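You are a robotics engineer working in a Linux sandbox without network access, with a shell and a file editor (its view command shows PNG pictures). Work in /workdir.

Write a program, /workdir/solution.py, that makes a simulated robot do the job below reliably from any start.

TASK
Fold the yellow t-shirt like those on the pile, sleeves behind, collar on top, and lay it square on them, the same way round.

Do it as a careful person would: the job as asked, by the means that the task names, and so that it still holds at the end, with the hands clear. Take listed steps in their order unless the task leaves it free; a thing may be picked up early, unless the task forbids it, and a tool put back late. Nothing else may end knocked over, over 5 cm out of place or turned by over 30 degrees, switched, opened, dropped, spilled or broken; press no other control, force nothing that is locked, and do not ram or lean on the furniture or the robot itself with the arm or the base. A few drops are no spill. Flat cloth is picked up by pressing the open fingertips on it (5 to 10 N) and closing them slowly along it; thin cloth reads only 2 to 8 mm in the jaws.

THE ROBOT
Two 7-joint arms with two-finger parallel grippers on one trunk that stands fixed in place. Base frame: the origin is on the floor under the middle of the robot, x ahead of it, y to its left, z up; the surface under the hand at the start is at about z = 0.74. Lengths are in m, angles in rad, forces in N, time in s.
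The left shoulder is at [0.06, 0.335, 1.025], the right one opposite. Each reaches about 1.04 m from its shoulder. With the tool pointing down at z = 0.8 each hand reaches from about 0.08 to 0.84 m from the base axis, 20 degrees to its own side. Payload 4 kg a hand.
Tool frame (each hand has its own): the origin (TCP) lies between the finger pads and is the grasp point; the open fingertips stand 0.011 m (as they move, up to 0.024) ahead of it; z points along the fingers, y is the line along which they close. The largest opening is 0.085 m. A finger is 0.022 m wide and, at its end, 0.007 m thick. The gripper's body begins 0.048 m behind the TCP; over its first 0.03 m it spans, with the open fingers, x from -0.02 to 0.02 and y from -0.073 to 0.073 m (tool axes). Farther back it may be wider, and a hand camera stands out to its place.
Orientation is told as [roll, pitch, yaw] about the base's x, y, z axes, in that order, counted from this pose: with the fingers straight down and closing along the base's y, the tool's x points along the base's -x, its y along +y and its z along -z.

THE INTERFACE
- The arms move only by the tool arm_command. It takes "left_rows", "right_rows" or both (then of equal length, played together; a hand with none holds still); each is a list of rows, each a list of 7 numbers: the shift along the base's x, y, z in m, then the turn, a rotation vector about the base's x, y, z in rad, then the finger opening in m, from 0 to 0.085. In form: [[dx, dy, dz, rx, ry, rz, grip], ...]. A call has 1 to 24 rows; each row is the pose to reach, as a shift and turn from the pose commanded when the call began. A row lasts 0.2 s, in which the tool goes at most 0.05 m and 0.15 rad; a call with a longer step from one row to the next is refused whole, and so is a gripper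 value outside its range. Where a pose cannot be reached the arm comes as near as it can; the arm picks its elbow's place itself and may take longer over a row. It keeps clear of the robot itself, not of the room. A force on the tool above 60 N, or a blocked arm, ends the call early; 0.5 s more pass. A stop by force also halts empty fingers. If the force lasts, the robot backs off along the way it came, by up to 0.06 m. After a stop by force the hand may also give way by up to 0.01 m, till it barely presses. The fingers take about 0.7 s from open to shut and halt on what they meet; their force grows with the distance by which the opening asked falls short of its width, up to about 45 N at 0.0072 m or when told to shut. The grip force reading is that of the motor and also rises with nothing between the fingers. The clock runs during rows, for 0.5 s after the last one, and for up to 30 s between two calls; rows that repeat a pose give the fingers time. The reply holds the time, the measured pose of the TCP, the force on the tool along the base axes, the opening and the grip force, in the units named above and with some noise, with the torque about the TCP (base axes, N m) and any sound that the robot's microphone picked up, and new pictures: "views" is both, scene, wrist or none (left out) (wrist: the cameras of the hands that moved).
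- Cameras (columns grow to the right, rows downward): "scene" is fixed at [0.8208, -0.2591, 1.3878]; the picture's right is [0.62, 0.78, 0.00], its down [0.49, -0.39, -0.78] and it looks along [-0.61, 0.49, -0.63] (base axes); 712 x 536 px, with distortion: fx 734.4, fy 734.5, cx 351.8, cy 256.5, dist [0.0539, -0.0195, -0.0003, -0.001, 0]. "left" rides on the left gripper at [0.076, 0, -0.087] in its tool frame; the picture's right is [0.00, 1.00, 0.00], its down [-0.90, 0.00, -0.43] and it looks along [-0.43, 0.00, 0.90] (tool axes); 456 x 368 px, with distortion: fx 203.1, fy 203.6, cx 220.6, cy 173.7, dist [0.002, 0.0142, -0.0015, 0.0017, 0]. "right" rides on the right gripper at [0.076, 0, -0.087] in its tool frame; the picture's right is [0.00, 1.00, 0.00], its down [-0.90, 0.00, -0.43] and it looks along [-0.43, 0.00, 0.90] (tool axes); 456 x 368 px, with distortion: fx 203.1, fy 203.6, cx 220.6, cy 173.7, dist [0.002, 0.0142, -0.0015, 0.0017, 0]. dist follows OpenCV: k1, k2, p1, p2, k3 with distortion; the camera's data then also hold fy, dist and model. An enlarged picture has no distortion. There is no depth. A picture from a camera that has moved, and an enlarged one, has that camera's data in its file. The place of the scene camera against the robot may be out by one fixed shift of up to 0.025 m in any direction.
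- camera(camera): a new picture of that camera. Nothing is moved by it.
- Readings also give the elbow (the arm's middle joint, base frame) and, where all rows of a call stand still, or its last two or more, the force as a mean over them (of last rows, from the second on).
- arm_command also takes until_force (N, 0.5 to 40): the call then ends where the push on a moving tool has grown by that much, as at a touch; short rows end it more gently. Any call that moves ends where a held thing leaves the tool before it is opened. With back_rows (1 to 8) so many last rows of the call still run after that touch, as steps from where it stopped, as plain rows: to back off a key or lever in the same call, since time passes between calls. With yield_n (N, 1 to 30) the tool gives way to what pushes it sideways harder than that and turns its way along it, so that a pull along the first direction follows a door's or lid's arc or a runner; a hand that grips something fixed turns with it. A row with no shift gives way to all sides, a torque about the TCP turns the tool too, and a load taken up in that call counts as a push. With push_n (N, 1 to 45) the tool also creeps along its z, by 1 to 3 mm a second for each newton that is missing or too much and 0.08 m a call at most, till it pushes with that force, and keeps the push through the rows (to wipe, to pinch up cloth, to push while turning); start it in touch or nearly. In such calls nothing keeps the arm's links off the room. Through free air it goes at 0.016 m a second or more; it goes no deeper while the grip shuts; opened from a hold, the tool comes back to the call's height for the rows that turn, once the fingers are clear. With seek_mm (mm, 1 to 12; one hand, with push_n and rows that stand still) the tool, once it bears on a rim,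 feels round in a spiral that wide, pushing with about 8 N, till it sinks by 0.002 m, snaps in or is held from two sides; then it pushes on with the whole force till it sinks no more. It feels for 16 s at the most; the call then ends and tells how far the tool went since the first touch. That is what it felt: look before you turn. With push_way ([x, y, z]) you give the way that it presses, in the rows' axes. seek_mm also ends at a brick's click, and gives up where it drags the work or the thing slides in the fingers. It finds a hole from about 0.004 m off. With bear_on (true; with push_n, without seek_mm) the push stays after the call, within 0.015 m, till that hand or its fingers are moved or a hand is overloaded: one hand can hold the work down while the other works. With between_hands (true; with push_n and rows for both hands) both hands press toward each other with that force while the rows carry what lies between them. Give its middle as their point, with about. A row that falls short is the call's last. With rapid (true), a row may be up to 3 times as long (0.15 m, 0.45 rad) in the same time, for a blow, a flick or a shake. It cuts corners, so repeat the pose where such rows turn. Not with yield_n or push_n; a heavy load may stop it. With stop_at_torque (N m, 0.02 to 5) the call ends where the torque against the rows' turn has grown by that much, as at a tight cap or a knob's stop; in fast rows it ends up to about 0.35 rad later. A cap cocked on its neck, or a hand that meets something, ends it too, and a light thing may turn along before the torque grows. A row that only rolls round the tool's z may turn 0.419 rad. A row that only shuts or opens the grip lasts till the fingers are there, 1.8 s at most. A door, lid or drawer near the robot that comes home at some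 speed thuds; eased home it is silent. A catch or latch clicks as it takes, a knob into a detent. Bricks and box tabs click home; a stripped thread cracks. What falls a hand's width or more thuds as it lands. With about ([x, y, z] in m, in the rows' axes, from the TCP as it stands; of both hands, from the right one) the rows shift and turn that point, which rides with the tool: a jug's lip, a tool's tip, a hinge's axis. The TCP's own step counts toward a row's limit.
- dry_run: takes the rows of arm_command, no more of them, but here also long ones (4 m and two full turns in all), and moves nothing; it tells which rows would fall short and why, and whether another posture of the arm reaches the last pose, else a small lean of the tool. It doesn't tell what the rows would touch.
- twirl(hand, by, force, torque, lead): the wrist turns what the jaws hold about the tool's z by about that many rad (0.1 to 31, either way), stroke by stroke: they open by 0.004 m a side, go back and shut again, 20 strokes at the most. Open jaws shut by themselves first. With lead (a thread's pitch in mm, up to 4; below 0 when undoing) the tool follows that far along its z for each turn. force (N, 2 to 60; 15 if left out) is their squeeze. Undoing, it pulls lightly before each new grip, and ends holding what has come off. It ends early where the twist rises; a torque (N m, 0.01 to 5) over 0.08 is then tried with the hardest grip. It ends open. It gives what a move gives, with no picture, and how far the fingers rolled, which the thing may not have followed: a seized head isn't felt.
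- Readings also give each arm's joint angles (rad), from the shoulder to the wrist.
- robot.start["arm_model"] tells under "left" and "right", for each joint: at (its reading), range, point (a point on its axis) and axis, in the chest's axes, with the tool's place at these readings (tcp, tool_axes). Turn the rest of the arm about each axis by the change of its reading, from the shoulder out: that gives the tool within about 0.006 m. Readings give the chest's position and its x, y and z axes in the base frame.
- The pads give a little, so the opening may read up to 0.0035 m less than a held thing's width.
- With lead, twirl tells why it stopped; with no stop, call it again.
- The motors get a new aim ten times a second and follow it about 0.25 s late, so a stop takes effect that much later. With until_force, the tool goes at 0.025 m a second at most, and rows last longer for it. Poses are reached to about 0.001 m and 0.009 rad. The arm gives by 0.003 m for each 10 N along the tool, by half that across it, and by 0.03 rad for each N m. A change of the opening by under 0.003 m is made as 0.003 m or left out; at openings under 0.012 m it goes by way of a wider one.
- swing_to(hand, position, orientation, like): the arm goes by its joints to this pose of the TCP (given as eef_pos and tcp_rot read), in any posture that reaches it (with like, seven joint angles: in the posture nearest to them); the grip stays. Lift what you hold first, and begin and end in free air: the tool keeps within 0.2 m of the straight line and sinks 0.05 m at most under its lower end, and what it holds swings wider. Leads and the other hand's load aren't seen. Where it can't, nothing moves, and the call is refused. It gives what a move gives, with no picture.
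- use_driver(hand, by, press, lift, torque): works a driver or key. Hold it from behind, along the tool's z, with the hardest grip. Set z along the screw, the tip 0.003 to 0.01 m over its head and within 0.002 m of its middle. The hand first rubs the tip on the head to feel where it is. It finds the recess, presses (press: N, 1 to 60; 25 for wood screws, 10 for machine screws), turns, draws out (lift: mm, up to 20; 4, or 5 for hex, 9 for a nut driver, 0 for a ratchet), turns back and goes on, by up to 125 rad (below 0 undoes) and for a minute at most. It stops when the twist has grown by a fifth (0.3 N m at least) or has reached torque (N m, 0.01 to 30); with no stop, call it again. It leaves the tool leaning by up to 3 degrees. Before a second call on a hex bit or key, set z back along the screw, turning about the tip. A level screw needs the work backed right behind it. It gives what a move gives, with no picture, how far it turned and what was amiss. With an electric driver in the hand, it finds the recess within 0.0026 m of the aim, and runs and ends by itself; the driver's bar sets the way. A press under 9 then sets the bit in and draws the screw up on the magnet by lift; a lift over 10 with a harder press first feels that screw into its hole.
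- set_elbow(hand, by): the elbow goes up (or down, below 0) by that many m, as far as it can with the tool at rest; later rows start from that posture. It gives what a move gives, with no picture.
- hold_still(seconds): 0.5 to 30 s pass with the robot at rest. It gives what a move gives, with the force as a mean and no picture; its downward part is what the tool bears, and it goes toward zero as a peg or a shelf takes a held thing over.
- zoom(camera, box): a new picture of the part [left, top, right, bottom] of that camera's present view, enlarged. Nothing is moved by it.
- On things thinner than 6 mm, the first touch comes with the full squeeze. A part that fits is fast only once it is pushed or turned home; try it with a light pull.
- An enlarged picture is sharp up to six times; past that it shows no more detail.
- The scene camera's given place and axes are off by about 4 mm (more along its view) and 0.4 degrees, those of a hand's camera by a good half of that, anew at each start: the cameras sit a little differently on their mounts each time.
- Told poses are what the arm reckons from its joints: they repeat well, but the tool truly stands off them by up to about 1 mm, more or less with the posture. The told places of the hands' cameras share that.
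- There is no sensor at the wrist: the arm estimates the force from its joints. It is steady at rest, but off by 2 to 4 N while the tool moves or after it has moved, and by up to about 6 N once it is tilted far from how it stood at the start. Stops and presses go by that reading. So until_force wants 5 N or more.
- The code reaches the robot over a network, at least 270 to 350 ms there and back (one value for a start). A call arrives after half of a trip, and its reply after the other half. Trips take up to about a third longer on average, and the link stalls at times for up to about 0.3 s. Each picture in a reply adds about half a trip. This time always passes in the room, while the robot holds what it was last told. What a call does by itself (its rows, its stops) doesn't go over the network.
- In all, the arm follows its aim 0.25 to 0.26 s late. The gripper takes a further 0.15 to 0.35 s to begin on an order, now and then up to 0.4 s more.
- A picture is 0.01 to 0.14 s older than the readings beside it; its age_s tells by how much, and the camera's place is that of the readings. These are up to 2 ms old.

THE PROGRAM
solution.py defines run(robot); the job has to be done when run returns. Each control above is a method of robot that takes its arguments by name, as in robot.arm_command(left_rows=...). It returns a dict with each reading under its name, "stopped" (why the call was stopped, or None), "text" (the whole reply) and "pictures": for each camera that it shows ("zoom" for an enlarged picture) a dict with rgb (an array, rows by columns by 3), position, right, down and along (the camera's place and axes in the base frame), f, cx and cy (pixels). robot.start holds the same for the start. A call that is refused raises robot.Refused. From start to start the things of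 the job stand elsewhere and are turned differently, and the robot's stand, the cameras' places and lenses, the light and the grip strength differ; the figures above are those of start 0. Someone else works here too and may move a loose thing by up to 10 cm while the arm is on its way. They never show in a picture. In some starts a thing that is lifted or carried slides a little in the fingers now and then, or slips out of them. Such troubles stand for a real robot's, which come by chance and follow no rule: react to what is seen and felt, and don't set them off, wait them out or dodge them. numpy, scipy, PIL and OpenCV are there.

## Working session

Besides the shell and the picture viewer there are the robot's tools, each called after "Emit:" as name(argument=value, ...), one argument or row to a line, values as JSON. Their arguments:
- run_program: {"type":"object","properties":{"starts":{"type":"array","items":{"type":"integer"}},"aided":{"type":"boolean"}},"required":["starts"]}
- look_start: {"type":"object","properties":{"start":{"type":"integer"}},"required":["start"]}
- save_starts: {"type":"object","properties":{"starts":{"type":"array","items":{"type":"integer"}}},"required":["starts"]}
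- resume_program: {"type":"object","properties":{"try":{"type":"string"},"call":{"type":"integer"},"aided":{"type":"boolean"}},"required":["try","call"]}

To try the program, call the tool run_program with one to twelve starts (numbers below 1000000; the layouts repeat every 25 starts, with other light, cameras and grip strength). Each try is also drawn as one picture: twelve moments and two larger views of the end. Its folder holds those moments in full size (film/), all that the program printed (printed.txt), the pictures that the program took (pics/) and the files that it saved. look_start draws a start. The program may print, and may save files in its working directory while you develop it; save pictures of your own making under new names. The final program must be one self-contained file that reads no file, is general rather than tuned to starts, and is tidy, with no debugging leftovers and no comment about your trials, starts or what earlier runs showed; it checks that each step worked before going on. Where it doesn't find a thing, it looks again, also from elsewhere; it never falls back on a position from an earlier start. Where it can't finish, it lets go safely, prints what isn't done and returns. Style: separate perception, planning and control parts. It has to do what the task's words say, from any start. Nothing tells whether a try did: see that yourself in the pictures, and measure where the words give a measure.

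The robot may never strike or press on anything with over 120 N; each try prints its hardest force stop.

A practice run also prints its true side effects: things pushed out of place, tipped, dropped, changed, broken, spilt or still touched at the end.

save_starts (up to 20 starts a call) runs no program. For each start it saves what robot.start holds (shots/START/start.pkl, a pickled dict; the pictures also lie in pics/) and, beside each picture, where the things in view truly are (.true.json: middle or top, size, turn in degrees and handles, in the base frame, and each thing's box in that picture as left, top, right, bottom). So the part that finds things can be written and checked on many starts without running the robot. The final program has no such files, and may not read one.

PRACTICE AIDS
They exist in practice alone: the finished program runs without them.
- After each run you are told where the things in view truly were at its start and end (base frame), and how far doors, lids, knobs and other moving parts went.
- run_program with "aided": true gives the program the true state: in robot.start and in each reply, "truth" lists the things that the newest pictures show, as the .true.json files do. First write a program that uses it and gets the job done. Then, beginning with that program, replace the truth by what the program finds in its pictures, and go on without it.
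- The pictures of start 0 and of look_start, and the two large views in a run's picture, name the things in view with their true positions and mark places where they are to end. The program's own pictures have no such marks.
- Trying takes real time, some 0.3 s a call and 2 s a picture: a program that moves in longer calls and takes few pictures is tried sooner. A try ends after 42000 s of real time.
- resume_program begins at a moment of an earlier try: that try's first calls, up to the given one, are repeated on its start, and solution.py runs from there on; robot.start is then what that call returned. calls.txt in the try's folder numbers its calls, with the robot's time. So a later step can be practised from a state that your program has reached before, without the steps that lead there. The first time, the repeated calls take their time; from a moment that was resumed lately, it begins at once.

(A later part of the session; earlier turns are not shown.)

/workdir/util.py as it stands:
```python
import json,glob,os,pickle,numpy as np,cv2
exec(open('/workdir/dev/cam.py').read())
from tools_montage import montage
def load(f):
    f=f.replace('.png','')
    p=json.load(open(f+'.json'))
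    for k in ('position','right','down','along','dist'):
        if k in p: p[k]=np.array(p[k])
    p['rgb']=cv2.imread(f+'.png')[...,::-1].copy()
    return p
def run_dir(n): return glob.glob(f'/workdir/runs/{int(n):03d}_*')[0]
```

```bash
cd /workdir; cat src/e_job.py; cat dev/var.py dev/rec.py dev/ids.py dev/dry2.py mk.sh
```

```text
class Job:
    """The steps of the job, each checked by a look before the next one."""

    def __init__(self, robot):
        self.arms = Arms(robot)
        self.site = Site(0.0, 0.3, 0.83)
        self.table = self.pile = self.home = self.outline = self.pictures = None
        self.top = TABLE_Z + 0.04
        self.doubted = False
        self.undone = 'the shirt is not spread out'

    # ---- looking

    def parked(self, hand):
        return {hand: viewing(hand, [0.42, SIDE[hand] * max(0.35, SIDE[hand] * self.site.y + 0.42)], 1.15)}

    def survey(self):
        """Find the table, the pile and the loose shirt."""
        pictures = []
        for x, left, right in ((0.5, 0.25, -0.4), (0.42, 0.0, -0.65), (0.6, 0.5, -0.15)):
            views = {'left': viewing('left', [x, left], tilt=15), 'right': viewing('right', [x, right], tilt=15)}
            for hand in HANDS if self.arms.pose('right')[1] < left - 0.45 else HANDS[::-1]:
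                self.arms.swing(hand, views[hand])
            pictures += [self.arms.photo(hand) for hand in HANDS]
            self.table = find_table(pictures)
            patches = sorted(outlines(cloth_mask(pictures, TABLE_Z + 0.025)), key=lambda patch: -fit_box(patch, (1, 0)).fill)
            if self.table and len(patches) > 1:
                for k, patch in enumerate(patches):
                    if self.find_pile(fit_box(patch, (1, 0))):
                        self.outline = max(patches[:k] + patches[k + 1:], key=area)
                        self.site = work_site(self.table, self.pile.frame)
                        self.arms.farthest = self.table.front + TABLE_DEPTH - 0.03
                        note('table', self.table, self.site)
                        return
        raise Stuck('the pile and the shirt were not found')

    def find_pile(self, box):
        """Whether a patch is the pile: square, with a collar on top. If so, note which way it lies and feel its height."""
        self.pile = box
        outline, close_up = self.look_at_pile(self.top - 0.004)
        frame = self.pile.frame
        boxes = [fit_box(outline, axis) for axis in (frame.axis, frame.left, -frame.axis, -frame.left)]
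        clarity = [find_collar(close_up, self.top - 0.004, far_edge(box)).clarity for box in boxes]
        self.pile = boxes[int(np.argmax(clarity))]
        note('pile', np.array(clarity), self.pile.frame.origin, self.pile.frame.heading, *self.pile[1:])
        if max(clarity) < 1.6 or self.pile.fill < 0.8:
            return False
        middle = self.pile.frame.origin
        self.top = TABLE_Z + 0.002 + self.arms.touch('right', pinching('right', middle, TABLE_Z, bearing('right', middle)), 0.09, 5)
        return True

    def look_at_pile(self, z):
        """Measure the pile, at height z, with the right hand's camera; gives its outline and a close picture."""
        note('stage', 'pile')
        frame = self.pile.frame
        out = direction(0.5 * bearing('right', frame.origin))
        for height in (1.12, 1.25):
            self.arms.go({**self.parked('left'), 'right': viewing('right', frame.origin - 0.08 * out, height, 24, heading(out))})
            picture = self.arms.photo('right')
            patches = [patch for patch in outlines(cloth_mask([picture], z)) if distance(centre(patch), frame.origin) < 0.2]
            if patches:
                outline = min(patches, key=lambda patch: distance(centre(patch), frame.origin))
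                self.pile = fit_box(outline, frame.axis)
                if distance(self.pile.frame.origin, frame.origin) < 0.04 or height > 1.2:
                    return outline, self.arms.close_up('right', picture, [at(xy, z) for xy in corners(self.pile.frame, 0.27, 0.27)])
                frame = self.pile.frame
        raise Stuck('the pile is not in sight')

    def look(self, middle=None, z=TABLE_Z + 0.005):
        """Find the shirt's outline with both hands' cameras, around where it should be and then from farther apart."""
        if self.arms.state['clock'] > TIME_LIMIT:
            raise Stuck('the tries are used up')
        x, y = centre(self.outline) if middle is None else middle
        for apart in (0.17, 0.36):
            self.arms.go({hand: viewing(hand, [np.clip(x - 0.07, 0.42, 0.62), y + SIDE[hand] * apart]) for hand in HANDS})
            self.pictures = {hand: self.arms.photo(hand) for hand in HANDS}
            note('zoom')
            off_pile = (abs(self.pile.frame.local(GRID)) > (self.pile.length / 2 + 0.03, self.pile.width / 2 + 0.03)).any(-1)
            patches = outlines(cloth_mask(self.pictures.values(), z) & off_pile)
            if patches:
                self.outline = max(patches, key=area)
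                return
        raise Stuck('the shirt is not in sight')

    def collar_at(self, edge, z):
        """The front neckline at an edge of the shirt, from close pictures at the place of the last look."""
        region = [at(xy, z) for xy in corners(Frame(edge.point(-0.05, 0), edge.axis), 0.18, 0.24)]
        collar = max((find_collar(self.arms.close_up(hand, picture, region), z, edge) for hand, picture in self.pictures.items()),
                     key=lambda collar: collar.clarity)
        note('collar', collar.clarity, edge.local(collar.point))
        return collar

    # ---- taking hold

    def hover(self, grips, height=0.10, in_turn=False):
        """Bring the hands over their grips; gives their pictures."""
        note('stage', 'hover')
        note('grips', *grips.values())
        for hands in [[hand] for hand in grips] if in_turn else [grips]:
            self.arms.move({hand: raised(hand, grips[hand], height) for hand in hands})
        return {hand: self.arms.photo(hand) for hand in grips}

    def pinch(self, grips, least=2.5):
        if self.arms.pinch(grips, centre(self.outline), least):
            return True
        self.arms.let_go(grips)
        return False

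    def take(self, grips, least=2.5, in_turn=False):
        """Pinch the shirt if it still lies as it was seen; False, with the hands empty, if it is not held."""
        pictures = self.hover(grips, in_turn=in_turn)
        self.doubted = not self.doubted and any(has_moved(pictures[hand], self.outline, fingertips(grips[hand])[:2]) for hand in grips)
        return not self.doubted and self.pinch(grips, least)

    def take_side(self, shirt, same, grips):
        """Take a side of the shirt, for which the other hand reaches across behind the hand of that side."""
        other = OTHER[same]
        self.arms.move({other: holding(other, shirt.frame.point(0.13, SIDE[other] * 0.12), 0.92, SIDE[same] * 40, 27, 0.022)})
        return self.take(grips, in_turn=True)

    def uncross(self, shirt, hand):
        self.arms.move({hand: holding(hand, shirt.frame.point(0.12, SIDE[hand] * 0.2), 0.95, 0, 20, 0.05)})

    def set_down(self):
        """Lay whatever the hands still hold on the work site, and open them."""
        hands = self.arms.shut()
        holders = [hand for hand in hands if self.arms.holds(hand)]
        if hands:
            height = max(1.05, *(self.arms.pose(hand)[2] for hand in hands))
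            high, low = abreast([self.site.near + 0.25, self.site.y], 0.12, height), abreast([self.site.near + 0.1, self.site.y], 0.12, 0.79)
            self.arms.move({hand: moved(hand, self.arms.pose(hand), [0, 0, height - self.arms.pose(hand)[2]]) for hand in hands}, high)
            self.arms.move({hand: low[hand] for hand in holders or hands})
            self.arms.let_go(hands)

    # ---- spreading out

    def hang_out(self, hand, grip):
        """Lift the shirt by one pinch, shake its folds out and trail it down across the site."""
        site, side = self.site, SIDE[hand]
        self.arms.go(self.parked(OTHER[hand]))
        self.hover({hand: grip})
        if self.pinch({hand: grip}):
            self.arms.carry({hand: moved(hand, grip, [0, 0, 0.3], 0.0)}, {hand: holding(hand, [site.near + 0.3, site.y - side * 0.1], 1.33, 0, 20)})
            self.arms.shake()
            self.arms.carry({hand: holding(hand, [site.near + 0.05, site.y + side * 0.22], 0.77, 0)})
            self.arms.let_go([hand])
        note('stage', 'hung')
        self.look([site.near + 0.2, site.y])

    def open_out(self, slant):
        """Take two opposite ends of the shirt, at a slant to its length, stretch it between them and trail it down."""
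        arms, site = self.arms, self.site
        way = direction(heading(long_axis(self.outline)) + slant)
        ways = {hand: way * (SIDE[hand] if way[1] > 0 else -SIDE[hand]) for hand in HANDS}
        grips = {hand: end_grip(hand, self.outline, ways[hand]) for hand in HANDS}
        for hand, picture in self.hover(grips, 0.13).items():
            edge = np.vstack([np.zeros((0, 2)), *outlines(cloth_mask([picture], TABLE_Z + 0.005), 0.002)])
            edge = edge[np.linalg.norm(edge - tip(self.outline, ways[hand], 0), axis=1) < 0.035]
            if len(edge) < 10:
                return False
            grips[hand] = end_grip(hand, edge, ways[hand])
        if not self.pinch(grips):
            return False
        top = [site.near + 0.40, site.y]
        middle = (np.mean([grip[:2] for grip in grips.values()], axis=0) + top) / 2
        arms.carry({hand: shifted(grip, [0, 0, 0.06], 0.0) for hand, grip in grips.items()},
                   {hand: holding(hand, middle + [0, 0.145 * side], 1.0, 35 * side) for hand, side in SIDE.items()},
                   abreast(top, 0.14, 1.26, 15))
        half = arms.pull_taut(top, 1.26, 0.26)
        arms.carry(abreast(top, half, 1.15, 9), abreast([site.near + 0.04, site.y], half, 0.78), abreast([site.near, site.y], half - 0.012, 0.765))
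        if V['iron']:
            arms.smooth_open({hand: fingertips(arms.pose(hand))[:2] for hand in HANDS}, TABLE_Z + 0.002, 0.07)
        else:
            arms.let_go(HANDS)
        return True

    def spread_by_hem(self, hem):
        """Let the shirt hang from the corners of its hem and trail it down, collar first, away from the robot."""
        arms, site = self.arms, self.site
        grips = hem_grips(hem)
        if not self.take(grips):
            return
        top = [0.50, site.y]
        arms.carry({hand: shifted(grip, [0, -0.015 * SIDE[hand], 0.06], 0.0) for hand, grip in grips.items()},
                   abreast(top, distance(hem.left, hem.right) / 2 - 0.045, 1.27, 15))
        half = arms.pull_taut(top, 1.27, HEM_WIDTH / 2 + 0.02)
        if V['shake']:
            arms.shake()
        start = site.hem - SHIRT_LENGTH - (0.025 if site.hem < 0.86 else 0.07)
        arms.carry(abreast([start, site.y], half, 1.25, 15), abreast([start + 0.16, site.y], half, 1.10, 6),
                   abreast([site.hem - 0.07, site.y], half, 0.795), {**abreast([site.hem - 0.015, site.y], half, 0.752), 'step': 0.03})
        arms.let_go(HANDS, (0.02, 0))

    def turn_over(self, shirt):
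        plan = plan_turning_over(shirt, self.site)
        if self.take_side(shirt, 'left', plan.grips):
            self.arms.carry(*plan.path)
            self.arms.let_go(HANDS, (0, -0.02))
        self.uncross(shirt, 'right')

    def spread_out(self, first_try):
        """Bring the shirt to lie flat on its front with the hem away from the robot."""
        self.undone = 'the shirt is not spread out'
        note('stage', 'heap')
        self.look(None if first_try else [self.site.near + 0.2, self.site.y])
        if not first_try:
            way = unit(max(self.outline - centre(self.outline), key=np.linalg.norm))
            hand = 'left' if tip(self.outline, way, 0)[1] > self.site.y else 'right'
            self.hang_out(hand, end_grip(hand, self.outline, way))
        for _ in range(3):
            if self.open_out(-33 if first_try else 0):
                break
            note('stage', 'heap')
            self.look()
        note('stage', 'opened')
        self.look([self.site.near + 0.2, self.site.y])
        for _ in range(5):
            hem = find_hem(self.outline, 48) or find_hem(self.outline, 180)
            if not hem:
                break
            shirt = measure_shirt(self.outline, -hem.inward)
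            note('shirt', hem.flaw, shirt.length, shirt.width, area(self.outline), lies_flat(shirt))
            if not (lies_flat(shirt) and abs(shirt.frame.heading) < 12 and abs(shirt.frame.origin[1] - self.site.y) < 0.06):
                self.spread_by_hem(hem)
            elif self.collar_at(Frame(shirt.frame.origin, -shirt.frame.axis), TABLE_Z + 0.005).clarity > 1.0 or V.pop('flip', 0):
                self.turn_over(shirt)
            else:
                return shirt
            note('stage', 'spread')
            self.look([self.site.hem - 0.25, self.site.y])
        raise Spoiled('the shirt does not lie flat')

    # ---- folding

    def pat(self, hands, points, z, clearance):
        for xy in points:
            hand, pose = patting(hands, xy, z)
            note('pat', hand, pose)
            if hand:
                self.arms.touch(hand, pose, clearance, 8)

    def fold_side(self, shirt, same):
        """Fold one side, with its sleeve, onto the back; gives the shirt with its frame on the middle of the strip to be."""
        side, half = SIDE[same], self.pile.width / 2 + 0.002
        for _ in range(3):
            plan = plan_side_fold(shirt, same, half)
            if plan.grips and self.take_side(shirt, same, plan.grips):
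                self.arms.carry(*plan.path)
                self.arms.smooth_open(plan.spots, TABLE_Z + 0.003, 0.06)
            self.uncross(shirt, OTHER[same])
            note('stage', 'side' if same == 'left' else 'strip')
            self.look()
            shirt = recentred(measure_shirt(self.outline, shirt.frame.axis), half)
            offsets = flanks(shirt, side) - half
            note('flanks', offsets, shirt.length, shirt.width)
            if offsets.min() < -0.04 or shirt.length < SHIRT_LENGTH - 0.04:
                break
            if offsets.max() < 0.035:
                return shirt
        raise Spoiled(f'the {same} side is not folded straight')

    def fold_in_half(self, strip):
        """Fold the collar end over onto the hem; gives the folded shirt's box."""
        for _ in range(3):
            plan = plan_half_fold(strip)
            held = self.take(plan.grips)
            if held:
                self.arms.carry(*plan.path)
                self.arms.let_go(HANDS, 0.05 * strip.frame.axis, 0.0)
            note('stage', 'folded')
            self.look(strip.frame.point(0.7 * strip.length, 0) if held else None, TABLE_Z + 0.01)
            if held:
                packet = fit_box(self.outline, strip.frame.axis)
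                fault = fault_of(self.outline, packet, self.collar_at(far_edge(packet), TABLE_Z + 0.015), self.pile)
                if fault:
                    note('fault', fault)
                return packet
            strip = measure_shirt(self.outline, strip.frame.axis)
        raise Spoiled('the shoulders could not be taken')

    # ---- laying on the pile

    def slide_pile(self, target, z, near_enough):
        """Push the pile along the table, looking after each push, until it is near enough to a target."""
        for _ in range(4):
            push = distance(target, self.pile.frame.origin) > near_enough and next_push(self.pile, target)
            if not push:
                break
            ways, after = push
            note('push', ways[2]['right'], after.frame.origin - self.pile.frame.origin)
            self.pile = after
            self.arms.move({'right': raised('right', ways[0]['right'], 0.13)})
            self.arms.move(*ways)
            self.arms.move({'right': raised('right', self.arms.pose('right'), 0.15)})
            self.look_at_pile(z)

    def bring_pile_in_reach(self):
        self.look_at_pile(self.top - 0.004)
        if not in_reach(self.pile.frame, 0.015):
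            self.home = self.pile.frame.origin if self.home is None else self.home
            place = place_in_reach(self.pile, self.table, self.outline)
            if place is not None:
                self.slide_pile(place, self.top - 0.004, 0.02)
        if not in_reach(self.pile.frame, 0.04):
            raise Stuck('the pile is out of the left hand\'s reach')

    def put_pile_back(self):
        if self.home is not None:
            self.slide_pile(self.home, self.top + 0.014, 0.025)

    def lay(self, packet):
        """Carry the folded shirt onto the pile."""
        self.undone = 'the folded shirt is not on the pile'
        for _ in range(3):
            self.bring_pile_in_reach()
            pile = self.pile
            plan = plan_laying(self.outline, packet, pile, self.top)
            if self.take(plan.grips, 4.5):
                break
            self.look(z=TABLE_Z + 0.01)
            packet = fit_box(self.outline, packet.frame.axis)
        else:
            raise Spoiled('the folded shirt could not be taken')
        self.arms.carry(*plan.path[:4])
        note('stage', 'hang')
        [self.arms.photo(hand) for hand in HANDS]
        self.arms.carry(*plan.path[4:])
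        self.arms.smooth_open(plan.spots, self.top + 0.003, V['carry'] + 0.015)
        for k in range(2):
            note('rename', 'laid' if k == 0 else 'patted')
            outline, close_up = self.look_at_pile(self.top + 0.014)
            collar = find_collar(close_up, self.top + 0.014, far_edge(self.pile))
            note('laid', *self.pile[1:], pile.frame.local(self.pile.frame.origin), self.pile.frame.heading - pile.frame.heading,
                 overhang(outline, pile), collar.clarity, pile.frame.local(collar.point), fault_of(outline, self.pile, collar, pile))
            if k == 0:
                self.pat(['right'], [pile.frame.point(-0.02, v) for v in (0.045, -0.045)], self.top + 0.006, 0.05)
        note('rename', 'back')
        self.undone = None

    def run(self):
        self.survey()
        first_try = True
        while self.undone:
            try:
                shirt = self.spread_out(first_try)
                self.undone = 'the shirt is not folded'
                for hand in HANDS:
                    shirt = self.fold_side(shirt, hand)
                if V['pat']:
                    self.pat(HANDS, [shirt.frame.point(0.13, v) for v in (0.045, -0.045)], TABLE_Z + 0.004, 0.05)
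                    note('stage', 'strip2')
                    self.look()
                    shirt = measure_shirt(self.outline, shirt.frame.axis)
                packet = self.fold_in_half(shirt)
                if V.pop('redo', 0):
                    raise Spoiled('test')
                self.lay(packet)
            except Spoiled as reason:
                print(f'Starting over, as {reason}.')
                self.set_down()
                first_try = False

    def finish(self):
        """Let go, put the pile back where it stood and take the hands clear."""
        self.set_down()
        self.put_pile_back()
        self.arms.go({**self.parked('left'), **self.parked('right')})


def run(robot):
    job = Job(robot)
    try:
        job.run()
    except (Stuck, robot.Refused) as reason:
        print(f'Not done: {job.undone}, as {reason}.')
    job.finish()

V={}
BASE=dict(bite=0.045,iron=0,shake=0,sleeve=0,pat=1,over=-0.002,carry=0.05)
PLAN={3:{}, 6:dict(shake=1), 16:dict(sleeve=15), 13:dict(shake=1,sleeve=15), 14:dict(bite=0.03,iron=1), 21:dict(bite=0.03,iron=1,shake=1,carry=0.04),
      24:dict(bite=0.03,iron=1,sleeve=15,pat=0,carry=0.04), 0:dict(iron=1,shake=1,sleeve=15,carry=0.04), 23:dict(bite=0.03,shake=1,sleeve=15,pat=0),
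      4:dict(flip=1,stop=1), 17:dict(generic=1,stop=1), 5:dict(redo=1,stop=2,pat=0)}
TIME_LIMIT=400
def choose(rec):
    sid=IDS[min(IDS,key=lambda k:distance(k,rec.shirt()['centre'][:2]))][0]
    V.clear(); V.update(BASE,**PLAN.get(sid,{}))
_spread=Job.spread_out
def spread_out(self,first):
    r=_spread(self,first and not V.get('generic'))
    if 'stop' in V:
        V['stop']-=1
        if not V['stop']: raise Stuck('flat at %.0f s'%self.arms.state['clock'])
    return r
Job.spread_out=spread_out

# ---- practice harness (not part of the final program)
import time as _time, pickle as _pickle, traceback as _tb
LAST={}; SHOW=True
class Recorder:
    def __init__(s,robot):
        s._r=robot; s.start=robot.start; s.Refused=robot.Refused; s.t0=_time.time(); s.n=0; s.calls=[]
        s.f=open('log.txt','w'); s.truth=robot.start.get('truth'); s.clock=0; s.stage='survey'
    def note(s,*a):
        if a[0]=='zoom':
            s.zoom(camera='left', box=[150, 5, 410, 215]); s.zoom(camera='right', box=[30, 5, 290, 215]); return
        if a[0]=='rename': s.rename=a[1]; return
        if a[0]=='stage':
            if a[1]=='pile' and getattr(s,'__dict__').get('rename'): a=('stage',s.rename)
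            s.stage=a[1]
        if a[0] in('fault','laid','packet','empty','flanks') and SHOW: print(' '.join(str(np.round(x,3).tolist()) if isinstance(x,(np.ndarray,float)) else str(x) for x in a) if a[0]!='flanks' else f'fl {a[1].min():.3f} {a[1].max():.3f}',end='; ')
        LAST[a[0]]=a[1:]
        s.f.write('## '+' '.join(str(np.round(x,3).tolist()) if isinstance(x,(np.ndarray,float)) else str(x) for x in a)+'\n'); s.f.flush()
    def shirt(s):
        return next((t for t in s.truth or [] if t['name']=='yellow t-shirt'),None)
    def __getattr__(s,name):
        def call(**k):
            r=getattr(s._r,name)(**k); s.n+=1
            if r.get('truth') and any(t['name']=='yellow t-shirt' for t in r['truth']): s.truth=r['truth']
            s.clock=r.get('clock',s.clock)
            s.calls.append((name,k,{a:b for a,b in r.items() if a!='pictures'},_time.time()-s.t0,s.stage))
            o={a:(len(b) if a.endswith('rows') else b) for a,b in k.items() if a!='views'}
            s.f.write(f"{s.n} [{_time.time()-s.t0:.0f}s {r.get('clock')}] {name} {o}\n")
            if name not in ('camera','zoom','dry_run'):
                for h in ('left','right'):
                    s.f.write(f"   {h[0]} {r[h+'_eef_pos']} {np.round(np.degrees(r[h+'_tcp_rot'])).astype(int).tolist()} F{r[h+'_wrist_force']} o{r[h+'_opening']} {r[h+'_gripper_force']} q{np.round(r[h+'_joint angles'],1).tolist()}\n")
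            if name not in ('camera','zoom'):
                for l in r['text'].split('\n'):
                    if not l.startswith(('left_','right_','clock','chest')) and 'joints allow' not in l: s.f.write('   ! '+l+'\n')
            t=s.shirt()
            if t and name=='camera': s.f.write(f"   T {t.get('own_corners')} n{t.get('neck')} open{t.get('lies_open')} top{t.get('top_z')}\n")
            s.f.flush()
            return r
        return call
_run=run
def run(robot):
    global note
    rec=Recorder(robot); note=rec.note
    try: choose(rec); _run(rec)
    except Exception:
        rec.f.write(_tb.format_exc()); print(_tb.format_exc()[-400:])
    rec.f.close(); _pickle.dump(rec.calls,open('calls.pkl','wb'))
IDS={(0.563, 0.125): (0, 0.272, 0.436), (0.523, -0.071): (1, 0.288, 0.188), (0.474, -0.135): (2, 0.188, 0.238), (0.527, -0.245): (3, 0.284, 0.094), (0.604, 0.136): (4, 0.384, 0.436), (0.567, 0.45): (5, 0.368, 0.734), (0.621, -0.036): (6, 0.386, 0.34), (0.398, -0.117): (7, 0.234, 0.19), (0.43, 0.047): (8, 0.18, 0.336), (0.532, -0.112): (9, 0.276, 0.19), (0.46, -0.139): (10, 0.184, 0.24), (0.485, -0.164): (11, 0.24, 0.188), (0.608, -0.041): (12, 0.388, 0.34), (0.473, -0.043): (13, 0.186, 0.242), (0.45, 0.037): (14, 0.162, 0.336), (0.412, -0.17): (15, 0.224, 0.188), (0.562, -0.183): (16, 0.336, 0.194), (0.479, 0.072): (17, 0.24, 0.392), (0.621, -0.224): (18, 0.334, 0.142), (0.544, -0.084): (19, 0.282, 0.288), (0.483, -0.147): (20, 0.234, 0.234), (0.494, 0.033): (21, 0.234, 0.392), (0.598, -0.093): (22, 0.346, 0.288), (0.516, -0.032): (23, 0.28, 0.34), (0.623, 0.055): (24, 0.384, 0.338)}

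V=dict(bite=0.045,iron=0,shake=0,sleeve=15,pat=1,over=-0.002,carry=0.05)
def choose(rec): pass
class Dry(Arms):
    def begin(s): s.virt={h:Arms.pose(s,h) for h in HANDS}; s.list=[]
    def pose(s,h): return s.virt[h] if getattr(s,'virt',None) else Arms.pose(s,h)
    def move(s,*ways,**k):
        if not getattr(s,'virt',None): return Arms.move(s,*ways,**k)
        for w in ways:
            s.virt={h:w.get(h,s.virt[h]) for h in HANDS}
            if not s.list or max(np.abs((s.virt[h]-s.list[-1][h])[:6]*[1,1,1,.004,.004,.004]).max() for h in HANDS)>0.012: s.list.append(s.virt)
        return True
    def press(s,poses,least): return s.move(poses)
    def photo(s,h): return None if getattr(s,'virt',None) else Arms.photo(s,h)
    def holds(s,h): return True
    def unwind(s,h): pass
    def shake(s): pass
    def flush(s,label):
        L=s.list[:24]; s.virt=None
        if not L: return
        t=s.robot.dry_run(**{h+'_rows':s.rows(h,[w[h] for w in L]) for h in HANDS})['text']
        t=[l for l in t.split('\n') if not l.startswith(('left_','right_','clock','chest')) and 'joints allow' not in l]
        if t!=['every row is in reach']: print(label,len(L),' '.join(t)[:260])
def dense(P): return np.vstack([np.linspace(a,b,60) for a,b in zip(P,np.roll(P,-1,0))])
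def run(robot):
    global has_moved
    J=Job(robot); A=J.arms=Dry(robot); has_moved=lambda *a:False
    J.survey(); J.look=lambda *a,**k:None; s=J.site
    print('top %.4f'%J.top,J.pile.frame.origin.round(2),'%.0f %.3f %.3f'%(J.pile.frame.heading,J.pile.length,J.pile.width))
    sym=lambda h:dense(np.array(h+[(u,-v) for u,v in h[::-1]]))+[s.hem-.48,s.y]
    def view(x): A.move({h:viewing(h,[x,s.y+SIDE[h]*.17]) for h in HANDS}); A.begin()
    view(0.52)
    J.outline=sym([(.02,.02),(0,.055),(.04,.155),(.10,.225),(.2,.2),(.19,.172),(.48,.172)]); sh=measure_shirt(J.outline,(1,0))
    J.turn_over(sh); A.flush('turn')
    for same in HANDS:
        A.begin(); p=plan_side_fold(sh,same,.103); J.take_side(sh,same,p.grips); A.carry(*p.path); A.smooth_open(p.spots,.743,.06); J.uncross(sh,OTHER[same]); A.flush(same)
    for hand in HANDS:
        A.begin(); J.hang_out(hand,end_grip(hand,J.outline,np.array([0,SIDE[hand]]))); A.flush('hang '+hand)
    J.outline=sym([(.02,.02),(0,.055),(.028,.105),(.48,.105)]); sh=measure_shirt(J.outline,(1,0))
    A.begin(); J.pat(HANDS,[sh.frame.point(.13,v) for v in(.045,-.045)],.744,.05); A.flush('pat'); print(LAST['pat'][0],np.round(LAST['pat'][1][3:6]),end=' ')
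    A.begin(); p=plan_half_fold(sh); J.take(p.grips); A.carry(*p.path); A.let_go(HANDS,(.05,0),0); A.flush('half')
    J.outline=o=sym([(.25,.105),(.48,.105)])
    def at_pile(*a):
        F=J.pile.frame; out=direction(0.5*bearing('right',F.origin)); A.move({**J.parked('left'),'right':viewing('right',F.origin-0.08*out,1.12,24,heading(out))})
    J.look_at_pile=at_pile
    at_pile(); A.begin(); J.bring_pile_in_reach(); A.flush('slide'); print(None if J.home is None else (J.pile.frame.origin-J.home).round(2),end=' ')
    at_pile(); A.begin(); p=plan_laying(o,fit_box(o,(1,0)),J.pile,J.top); J.take(p.grips); A.carry(*p.path); A.smooth_open(p.spots,.784,.065); A.flush('carry')
    A.begin(); J.pat(['right'],[J.pile.frame.point(-.02,v) for v in(.045,-.045)],.787,.05); A.flush('pat2'); print(LAST['pat'][0] and np.round(LAST['pat'][1][3:6]))
    A.begin(); J.put_pile_back(); A.flush('back')
cd /workdir; f=""; for n in "$@"; do f="$f dev/$n.py"; done; cat src/a_base.py src/b_see.py src/c_plan.py src/d_arms.py src/e_job.py $f > solution.py
```

```bash
cd /workdir; ls runs/017* | head -30; cat lg.py; python lg.py 017 305 | grep -n "##" | sed -n '1,200p' | tail -70
```

```text
runs/017_start300:
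calls.pkl
calls.txt
film
film.png
log.txt
pics
printed.txt
solution.py

runs/017_start303:
calls.pkl
calls.txt
film
film.png
log.txt
pics
printed.txt
solution.py

runs/017_start304:
calls.pkl
calls.txt
film
film.png
log.txt
pics
printed.txt
solution.py

"""lg.py run start [from-stage] [n]: compact log"""
import sys,re
t=open(f'runs/{int(sys.argv[1]):03d}_start{sys.argv[2]}/log.txt').read()
if len(sys.argv)>3: t=t[t.index('## stage '+sys.argv[3]):]
out=[];last={}
for l in t.split('\n'):
    if re.match(r'\d+ \[.*(camera|zoom)',l) or l.startswith('   T') or not l.strip(' !'): continue
    m=re.match(r'(\d+) \[(\d+)s (\S+)\] (\w+) (.*)',l)
    if m: hands=[h for h in 'lr' if {'l':'left','r':'right'}[h] in m[5]]; out.append(f"{m[1]} t{m[3]} "+(m[4] if m[4]!='arm_command' else 'n'+re.search(r': (\d+)',m[5])[1])); continue
    m=re.match(r'   ([lr]) \[(.*?)\] \[(.*?)\] F\[(.*?)\] o(\S+) (\S+) q(.*)',l)
    if m:
        if m[1] in hands:
            p=[round(float(x),3) for x in m[2].split(',')]; r=[int(x) for x in m[3].split(',')]
            out[-1]+=f" {m[1].upper()}{p[0]},{p[1]},{p[2]} {(r[2]+360)%360-180}/{r[1]} F{','.join(str(round(float(x))) for x in m[4].split(','))} o{float(m[5])*1000:.1f}"+(' q'+m[7].replace(' ','') if 'q' in sys.argv[5:] else '')
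        continue
    out.append(l.strip()[:230].replace('np.float64',''))
print('\n'.join(out[:int(sys.argv[4]) if len(sys.argv)>4 else 999]))
48:## collar 0.443 [-0.084, -0.013]
50:## stage hover
51:## grips [0.897, 0.436, 0.767, 6.904, 26.804, 3.245, 0.022] [0.556, 0.482, 0.763, 58.72, 29.596, 48.714, 0.022]
54:## moved 0 519
55:## moved 0 90
57:## press {'left': -0.3, 'right': -0.1}
59:## press {'left': 2.7, 'right': 2.6}
65:## stage side
67:## flanks [-0.005, -0.006, -0.007, -0.005, -0.004, -0.004, -0.002, 0.001, 0.003, 0.004] 0.488 0.281
69:## stage hover
70:## grips [0.878, 0.125, 0.764, 29.324, 44.465, 24.977, 0.022] [0.547, 0.083, 0.766, -27.368, 34.635, -17.929, 0.022]
73:## moved 0 164
74:## moved 0 385
76:## press {'right': 1.7, 'left': 4.4}
78:## press {'right': 5.3, 'left': 8.8}
89:## stage strip
91:## flanks [-0.011, -0.011, -0.008, -0.007, -0.004, -0.003, -0.004, -0.005, -0.007, -0.007] 0.487 0.196
92:## stage hover
93:## grips [0.45, 0.373, 0.763, 91.219, -0.0, 0.0, 0.04] [0.446, 0.214, 0.763, -75.131, 0.0, -0.0, 0.04]
95:## moved 0 992
96:## moved 0 1040
98:## press {'left': 7.7, 'right': 5.7}
102:## stage folded
104:## collar 1.747 [-0.062, -0.014]
105:## packet 0.228 0.205 0.852 0.012 1.747 [0.052, -0.014]
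106:## stage heap
109:## stage hover
110:## grips [0.94, 0.249, 0.764, 33.562, 39.998, 26.536, 0.045]
123:## press {'right': -0.1}
125:## press {'right': 0.5}
128:## empty right
141:## press {'right': -2.4}
143:## press {'right': -1.2}
146:## empty right
159:## press {'right': -0.3}
161:## press {'right': 0.4}
164:## empty right
172:## stage hung
175:## stage hover
176:## grips [0.702, 0.343, 0.764, 130.967, 7.868, -9.061, 0.045] [0.94, 0.252, 0.764, 33.68, 39.943, 26.619, 0.045]
183:## stage heap
185:## stage hover
186:## grips [0.702, 0.337, 0.764, 130.433, 7.783, -9.134, 0.045] [0.94, 0.251, 0.764, 33.679, 39.943, 26.618, 0.045]
193:## stage heap
195:## stage hover
196:## grips [0.701, 0.342, 0.764, 130.889, 7.855, -9.072, 0.045] [0.938, 0.252, 0.764, 33.779, 39.897, 26.688, 0.045]
203:## stage heap
205:## stage opened
207:## stage heap
210:## stage hover
211:## grips [0.94, 0.249, 0.764, 33.562, 39.998, 26.536, 0.045]
224:## press {'right': 1.7}
226:## press {'right': 2.6}
228:## empty right
241:## press {'right': -1.0}
243:## press {'right': -0.9}
246:## empty right
259:## press {'right': -0.6}
261:## press {'right': 0.6}
264:## empty right
272:## stage hung
275:## stage hover
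276:## grips [0.702, 0.343, 0.764, 130.967, 7.867, -9.061, 0.045] [0.94, 0.252, 0.764, 33.68, 39.943, 26.619, 0.045]
283:## stage heap
285:## stage hover
286:## grips [0.7, 0.343, 0.764, 130.978, 7.869, -9.059, 0.045] [0.94, 0.252, 0.764, 33.681, 39.943, 26.619, 0.045]
293:## stage heap
295:## stage hover
296:## grips [0.702, 0.338, 0.764, 130.522, 7.797, -9.122, 0.045] [0.94, 0.251, 0.764, 33.679, 39.943, 26.618, 0.045]
303:## stage heap
```

```bash
cd /workdir; cat sv.py; cat mock.py
```

```text
"""sv.py run stages(comma) [starts] [--res r] [--cols n]: top views of the looks of those stages"""
import sys,re
from util import *
def looks(d):
    calls=pickle.load(open(d+'/calls.pkl','rb'))
    fs=sorted(glob.glob(d+'/pics/*.png')); fs=[f for f in fs if not os.path.basename(f).startswith('000')]
    fs=fs[-sum(c[0] in('camera','zoom') for c in calls):]
    out=[];k=0;prev=False
    for c in calls:
        pic=c[0] in('camera','zoom')
        if pic:
            f=fs[k];k+=1
            if not prev or out[-1][0]!=c[4]: out.append([c[4],[]])
            out[-1][1].append(f)
        prev=pic
    return out
def yel(rgb):
    rgb=rgb.astype('f4'); return (np.minimum(rgb[..., 0], rgb[..., 1]) - rgb[..., 2]) / (rgb.max(-1) + 10)>0.25
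def merged(files,x0,x1,y0,y1,res,z):
    im=None
    for f in files:
        p=load(f); o=ortho(p,x0,x1,y0,y1,res,z)
        if im is None: im=o
        else:
            m=cv2.erode((o.max(-1)>70).astype('u1'),np.ones((5,5)))>0; im[m]=o[m]
    return im[...,::-1].copy()
def tile(stage,files,res,half=None):
    files=[f for f in files if 'scene' not in f]
    raw=[f for f in files if 'zoom' not in f]; zo=[f for f in files if 'zoom' in f]
    z=0.785 if len(raw)==1 else 0.746
    p=[load(f) for f in raw]; c=np.mean([q['position'] for q in p],0)[:2]
    m=yel(merged(raw,c[0]-0.4,c[0]+0.4,c[1]-0.3,c[1]+0.3,0.004,z)[...,::-1]).astype('u1')
    n,l,st,cen=cv2.connectedComponentsWithStats(m)
    if n>1:
        k=1+np.argmax(st[1:,4]); c=np.array([c[0]+0.4-(st[k,1]+st[k,3]/2)*0.004,c[1]+0.3-(st[k,0]+st[k,2]/2)*0.004])
    h=half or (0.27 if stage.split()[0] in('opened','spread','side','strip','heap') else 0.19)
    return merged(raw[::-1]+zo[::-1],c[0]-h,c[0]+h,c[1]-h,c[1]+h,2*h/res,z)
if __name__=='__main__':
    a=sys.argv[1:]; opt=lambda k,v:(lambda i:(a.pop(i),float(a.pop(i)))[1])(a.index(k)) if k in a else v
    px=opt('--px',300); cols=int(opt('--cols',6)); half=opt('--half',None)
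    ims=[];lab=[]
    for d in sorted(glob.glob(f'runs/{int(a[0]):03d}_*'),key=lambda d:(a.index(d.split('start')[1],2) if d.split('start')[1] in a[2:] else int(d.split('start')[1]))):
        s=d.split('start')[1]
        if len(a)>2 and s not in a[2:]: continue
        for stage,files in looks(d):
            if any(re.fullmatch(w,stage) for w in a[1].split(',')) and any('scene' not in f for f in files):
                ims.append(tile(stage,files,px,half)); lab.append(f'{s} {stage}')
    montage(ims,min(cols,len(ims)),'tmp/a.png',1.0,lab)
"""Kinematics-free stand-in for the robot: checks row limits; cameras draw ideal stage outlines."""
import pickle,json,sys,numpy as np,copy,cv2,os
from scipy.spatial.transform import Rotation as Rot
import solution as S
D=np.diag([-1.,1,-1])
BODY=[(.02,.02),(0,.055),(.04,.155),(.10,.243),(.2,.2),(.19,.172),(.48,.175)]
def sym(h): return np.array(h+[(u,-v) for u,v in h[::-1]])
class Mock:
    class Refused(Exception): pass
    def __init__(s,i):
        st=pickle.load(open(f'/workdir/shots/{i}/start.pkl','rb'))
        if 'pictures' not in st: st['pictures']={c:st.pop(c) for c in ('scene','left','right')}
        st['truth']=json.load(open(f'/workdir/shots/{i}/pics/000_left.true.json'))['things']
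        s.start=st; s.st=copy.copy(st); s.i=i; s.shuts=0
        (s.heap,(_,s.front,s.left)),=[(k,v) for k,v in S.IDS.items() if v[0]==i]
        s.pile=PILES.get(i,(0.55,s.left-0.85,10)); s.last=None; s.pile0=s.pile
    def arm_command(s,left_rows=None,right_rows=None,views='none',rapid=False,until_force=None,**o):
        st=copy.copy(s.st); n=0
        if S.LAST.get('push') is not None: s.pile=(*(np.array(s.pile[:2])+S.LAST.pop('push')[1]),s.pile[2])
        for h,rows in (('left',left_rows),('right',right_rows)):
            if not rows: continue
            r=np.array([[0]*7]+rows); n=len(rows); assert n<=24
            k=3 if rapid else 1
            assert np.linalg.norm(np.diff(r[:,:3],axis=0),axis=1).max()<=0.05*k+1e-9,'step'
            Q=Rot.from_rotvec(r[:,3:6]); assert (Q[1:]*Q[:-1].inv()).magnitude().max()<=(0.15*k if r[:,:5].any() else 0.419)+1e-9,'turn'
            assert r[:,6].min()>=0 and r[:,6].max()<=0.085
            if until_force: r=r*(0.3 if left_rows and right_rows else 0.545)
            st[h+'_eef_pos']=np.round(np.array(st[h+'_eef_pos'])+r[-1,:3],4).tolist()
            st[h+'_tcp_rot']=(Q[-1]*Rot.from_euler('xyz',st[h+'_tcp_rot'])).as_euler('xyz').tolist()
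            st[h+'_opening']=max(r[-1,6],0.004); st[h+'_wrist_force']=[0,0,8.0*(st[h+'_eef_pos'][2]<0.82)]
        st['clock']=round(st['clock']+0.2*n+0.9,1); st['text']=''; st['stopped']=None; s.st=st; return st
    def swing_to(s,hand,position,orientation,like=None):
        st=copy.copy(s.st); st[hand+'_eef_pos']=np.round(position,3).tolist(); st[hand+'_tcp_rot']=orientation; st['text']=''; s.st=st; return st
    def hold_still(s,seconds): return s.st
    def dry_run(s,**k): return {**s.st,"text":""}
    def shape(s):
        stage=S.note.__self__.stage
        y=float(np.clip(0,max(s.pile0[1]+0.42,s.left-0.5),s.left-0.28)); xh=np.clip(0.83,s.front+0.52,s.front+0.64)
        if stage in('survey','heap'): return np.array([[.11*np.cos(a)+.03*np.sin(a),.12*np.sin(a)] for a in np.arange(0,6.28,.3)])+s.heap
        if stage=='hover': return s.prev
        if stage=='opened': return sym([(0,.2),(.12,.175),(.33,.175)])+[max(s.front,.235)+.05,y]
        if stage=='spread': return sym(BODY)+[xh-.48,y]
        if stage=='side': return np.vstack([[(.02,.02),(0,.055),(.025,.105),(.48,.105)],sym(BODY)[len(BODY):]])+[xh-.48,y]
        if stage.startswith('strip'): return sym([(.02,.02),(0,.055),(.025,.105),(.48,.105)])+[xh-.48,y]
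        if stage=='pile' and s.st['clock']<60: return s.prev
        if stage in('folded','swept','pile','pushed'): return sym([(0,.105),(.23,.105)])+[xh-.23,y]
        return np.zeros((3,2))
    def camera(s,camera):
        if camera=='scene': return s.st
        p=dict(s.start['pictures'][camera]); R=Rot.from_euler('xyz',s.st[camera+'_tcp_rot']).as_matrix()@D
        p.update(position=np.array(s.st[camera+'_eef_pos'])+R@[.076,0,-.087],right=R@[0,1,0],down=R@[-.902,0,-.431],along=R@[-.431,0,.902]); p.pop('dist',0)
        im=np.full((368,456,3),140,'u1'); F=S.Frame(s.pile[:2],S.direction(s.pile[2]))
        s.prev=s.shape()
        for poly,z,c in ((np.array([[s.front,s.left],[s.front+.7,s.left],[s.front+.7,s.left-1.2],[s.front,s.left-1.2]]),.74,(90,120,170)),(s.shape(),.745,(220,190,40)),(np.array([F.point(a*.115,b*.105) for a,b in((1,1),(1,-1),(-1,-1),(-1,1))]),.777,(220,190,40))):
            u,v,_=S.project(p,np.c_[poly,np.full(len(poly),z)]); cv2.fillPoly(im,[np.clip(np.c_[u,v],-9e3,9e3).astype('i4')],c)
        def U(F,z):
            t=np.linspace(-1,1,30); P=np.array([[*F.point(-0.07+0.06*abs(a)**2.2,0.058*a),z] for a in t]); u,v,_=S.project(p,P)
            cv2.polylines(im,[np.clip(np.c_[u,v]*16,-9e4,9e4).astype('i4')],False,(150,130,20),1,cv2.LINE_AA,4)
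        U(S.Frame(F.point(.115,0),F.axis),.777)
        if len(s.prev)==4 and abs(np.ptp(s.prev[:,0])-.23)<.01: U(S.Frame([s.prev[:,0].max(),s.prev[:,1].mean()],[1,0]),.755)
        im=np.clip(im+np.random.normal(0,3,im.shape[:2])[...,None],0,255).astype('u1')
        p['rgb']=im; s.last=p; return {**s.st,'pictures':{camera:p}}
    def zoom(s,camera,box): return {**s.st,'pictures':{'zoom':s.camera(camera)['pictures'][camera]}}
PILES={8:(.39,-.535,5),21:(.39,-.58,-3),0:(.51,-.395,21),1:(.52,-.7,2),2:(.43,-.615,-15),3:(.497,-.83,-10),5:(.68,-.14,-7),6:(.64,-.655,2),7:(.54,-.655,13),9:(.49,-.725,-2),10:(.417,-.588,30),11:(.46,-.655,10),12:(.68,-.57,-4),13:(.52,-.745,29),15:(.527,-.616,15),16:(.66,-.67,-30),18:(.625,-.685,26),19:(.555,-.69,28),20:(.565,-.583,-10),22:(.656,-.55,3),23:(.592,-.526,26),24:(.57,-.505,0)}
if __name__=='__main__':
    os.chdir('/workdir/tmp')
    for i in sys.argv[1:]:
        m=Mock(int(i)); S.run(m); print(' clock',m.st['clock']); os.system(f'cp log.txt mock{i}.txt')
```

```bash
cd /workdir; python lg.py 017 305 folded 40 q | cut -c1-260 | sed -n 5,40p
```

```text
## stage heap
97 t189.5 n1 L0.581,0.453,1.24 0/14 F0,-2,0 o85.2 q[-0.3,0.4,-0.0,0.7,-0.0,1.8,0.2] R0.576,0.108,1.237 -5/30 F0,1,2 o85.2 q[0.5,0.6,-0.7,0.7,0.7,1.4,-1.0]
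102 t194.5 n7 L0.416,0.703,1.17 0/12 F0,0,0 o85.2 q[-0.9,0.4,0.1,1.0,-0.2,1.6,0.9]
## stage hover
## grips [0.94, 0.249, 0.764, 33.562, 39.998, 26.536, 0.045]
103 t199.7 n12 R0.916,0.239,0.874 25/77 F0,2,-2 o44.8 q[0.7,1.6,0.7,0.2,1.0,-0.1,-1.7]
! right hand out of reach, approached as far as the arm can: row 12 (row 12: the arm is stretched; short by 0.03 m and 0.052 rad)
104 t201.1 n1 R0.918,0.239,0.873 27/78 F0,3,-1 o44.8 q[0.6,1.6,0.5,0.2,1.1,-0.1,-1.7]
! right hand out of reach, approached as far as the arm can: row 1 (row 1: the arm is stretched; short by 0.028 m and 0.052 rad)
105 t202.2 n1 R0.918,0.238,0.873 27/78 F2,3,-2 o44.8 q[0.6,1.6,0.5,0.2,1.2,-0.1,-1.7]
! right hand out of reach, approached as far as the arm can: row 1 (row 1: the arm is stretched; short by 0.027 m and 0.052 rad)
107 t203.7 n6 R0.918,0.238,0.873 27/78 F2,3,-2 o44.8 q[0.6,1.6,0.5,0.2,1.2,-0.1,-1.7]
! right hand out of reach, approached as far as the arm can: row 1 (row 1: the arm is stretched; short by 0.023 m and 0.122 rad)
108 t204.7 n6 R0.918,0.238,0.873 27/78 F2,3,-2 o44.8 q[0.6,1.6,0.5,0.2,1.2,-0.1,-1.7]
! right hand out of reach, approached as far as the arm can: row 1 (row 1: the arm is stretched; short by 0.023 m and 0.122 rad)
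109 t205.7 n6 R0.918,0.239,0.873 27/78 F2,2,-2 o44.8 q[0.6,1.6,0.5,0.2,1.2,-0.1,-1.7]
! right hand out of reach, approached as far as the arm can: row 1 (row 1: the arm is stretched; short by 0.023 m and 0.122 rad)
## press {'right': -0.1}
110 t206.8 n1 R0.918,0.238,0.869 27/78 F2,2,-1 o44.8 q[0.6,1.6,0.5,0.2,1.2,-0.0,-1.7]
## press {'right': 0.5}
111 t207.9 n1 R0.918,0.239,0.865 26/78 F3,2,-2 o44.8 q[0.6,1.6,0.5,0.2,1.2,-0.0,-1.7]
112 t209.5 n1 R0.918,0.239,0.866 26/78 F1,3,0 o0.0 q[0.6,1.6,0.5,0.2,1.2,-0.0,-1.7]
## empty right
113 t211.8 n5 R0.918,0.239,0.904 26/78 F0,1,-2 o10.8 q[0.6,1.5,0.5,0.3,1.3,-0.1,-1.8]
! right hand out of reach, approached as far as the arm can: row 2 (row 2: the arm is stretched; short by 0.025 m and 0.122 rad)
114 t213.0 n4 R0.918,0.239,0.903 27/77 F1,4,0 o10.8 q[0.6,1.5,0.5,0.3,1.4,-0.1,-1.9]
! right hand out of reach, approached as far as the arm can: row 1 (row 1: the arm is stretched; short by 0.023 m and 0.122 rad)
115 t214.4 n4 R0.917,0.239,0.9 29/77 F2,3,0 o18.8 q[0.6,1.5,0.5,0.3,1.5,-0.1,-2.0]
! right hand out of reach, approached as far as the arm can: row 1 (row 1: the arm is stretched; short by 0.023 m and 0.122 rad)
116 t216.1 n6 R0.918,0.239,0.897 28/76 F1,2,-2 o24.8 q[0.7,1.6,0.7,0.2,1.6,-0.1,-2.2]
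! right hand out of reach, approached as far as the arm can: row 1 (row 1: the arm is stretched; short by 0.027 m and 0.122 rad)
117 t218.3 n6 R0.917,0.239,0.894 28/76 F0,2,-1 o30.0 q[0.7,1.6,0.7,0.2,1.6,-0.1,-2.4]
! right hand out of reach, approached as far as the arm can: row 1 (row 1: the arm is stretched; short by 0.025 m and 0.105 rad)
118 t220.9 n6 R0.918,0.239,0.885 29/74 F2,2,-2 o32.8 q[0.6,1.6,1.0,0.0,2.1,-0.2,-3.0]
! right hand out of reach, approached as far as the arm can: row 1 (row 1: joint 4, 7 at its end (1 is at the shoulder); short by 0.019 m and 0.087 rad)
## press {'right': -2.4}
```

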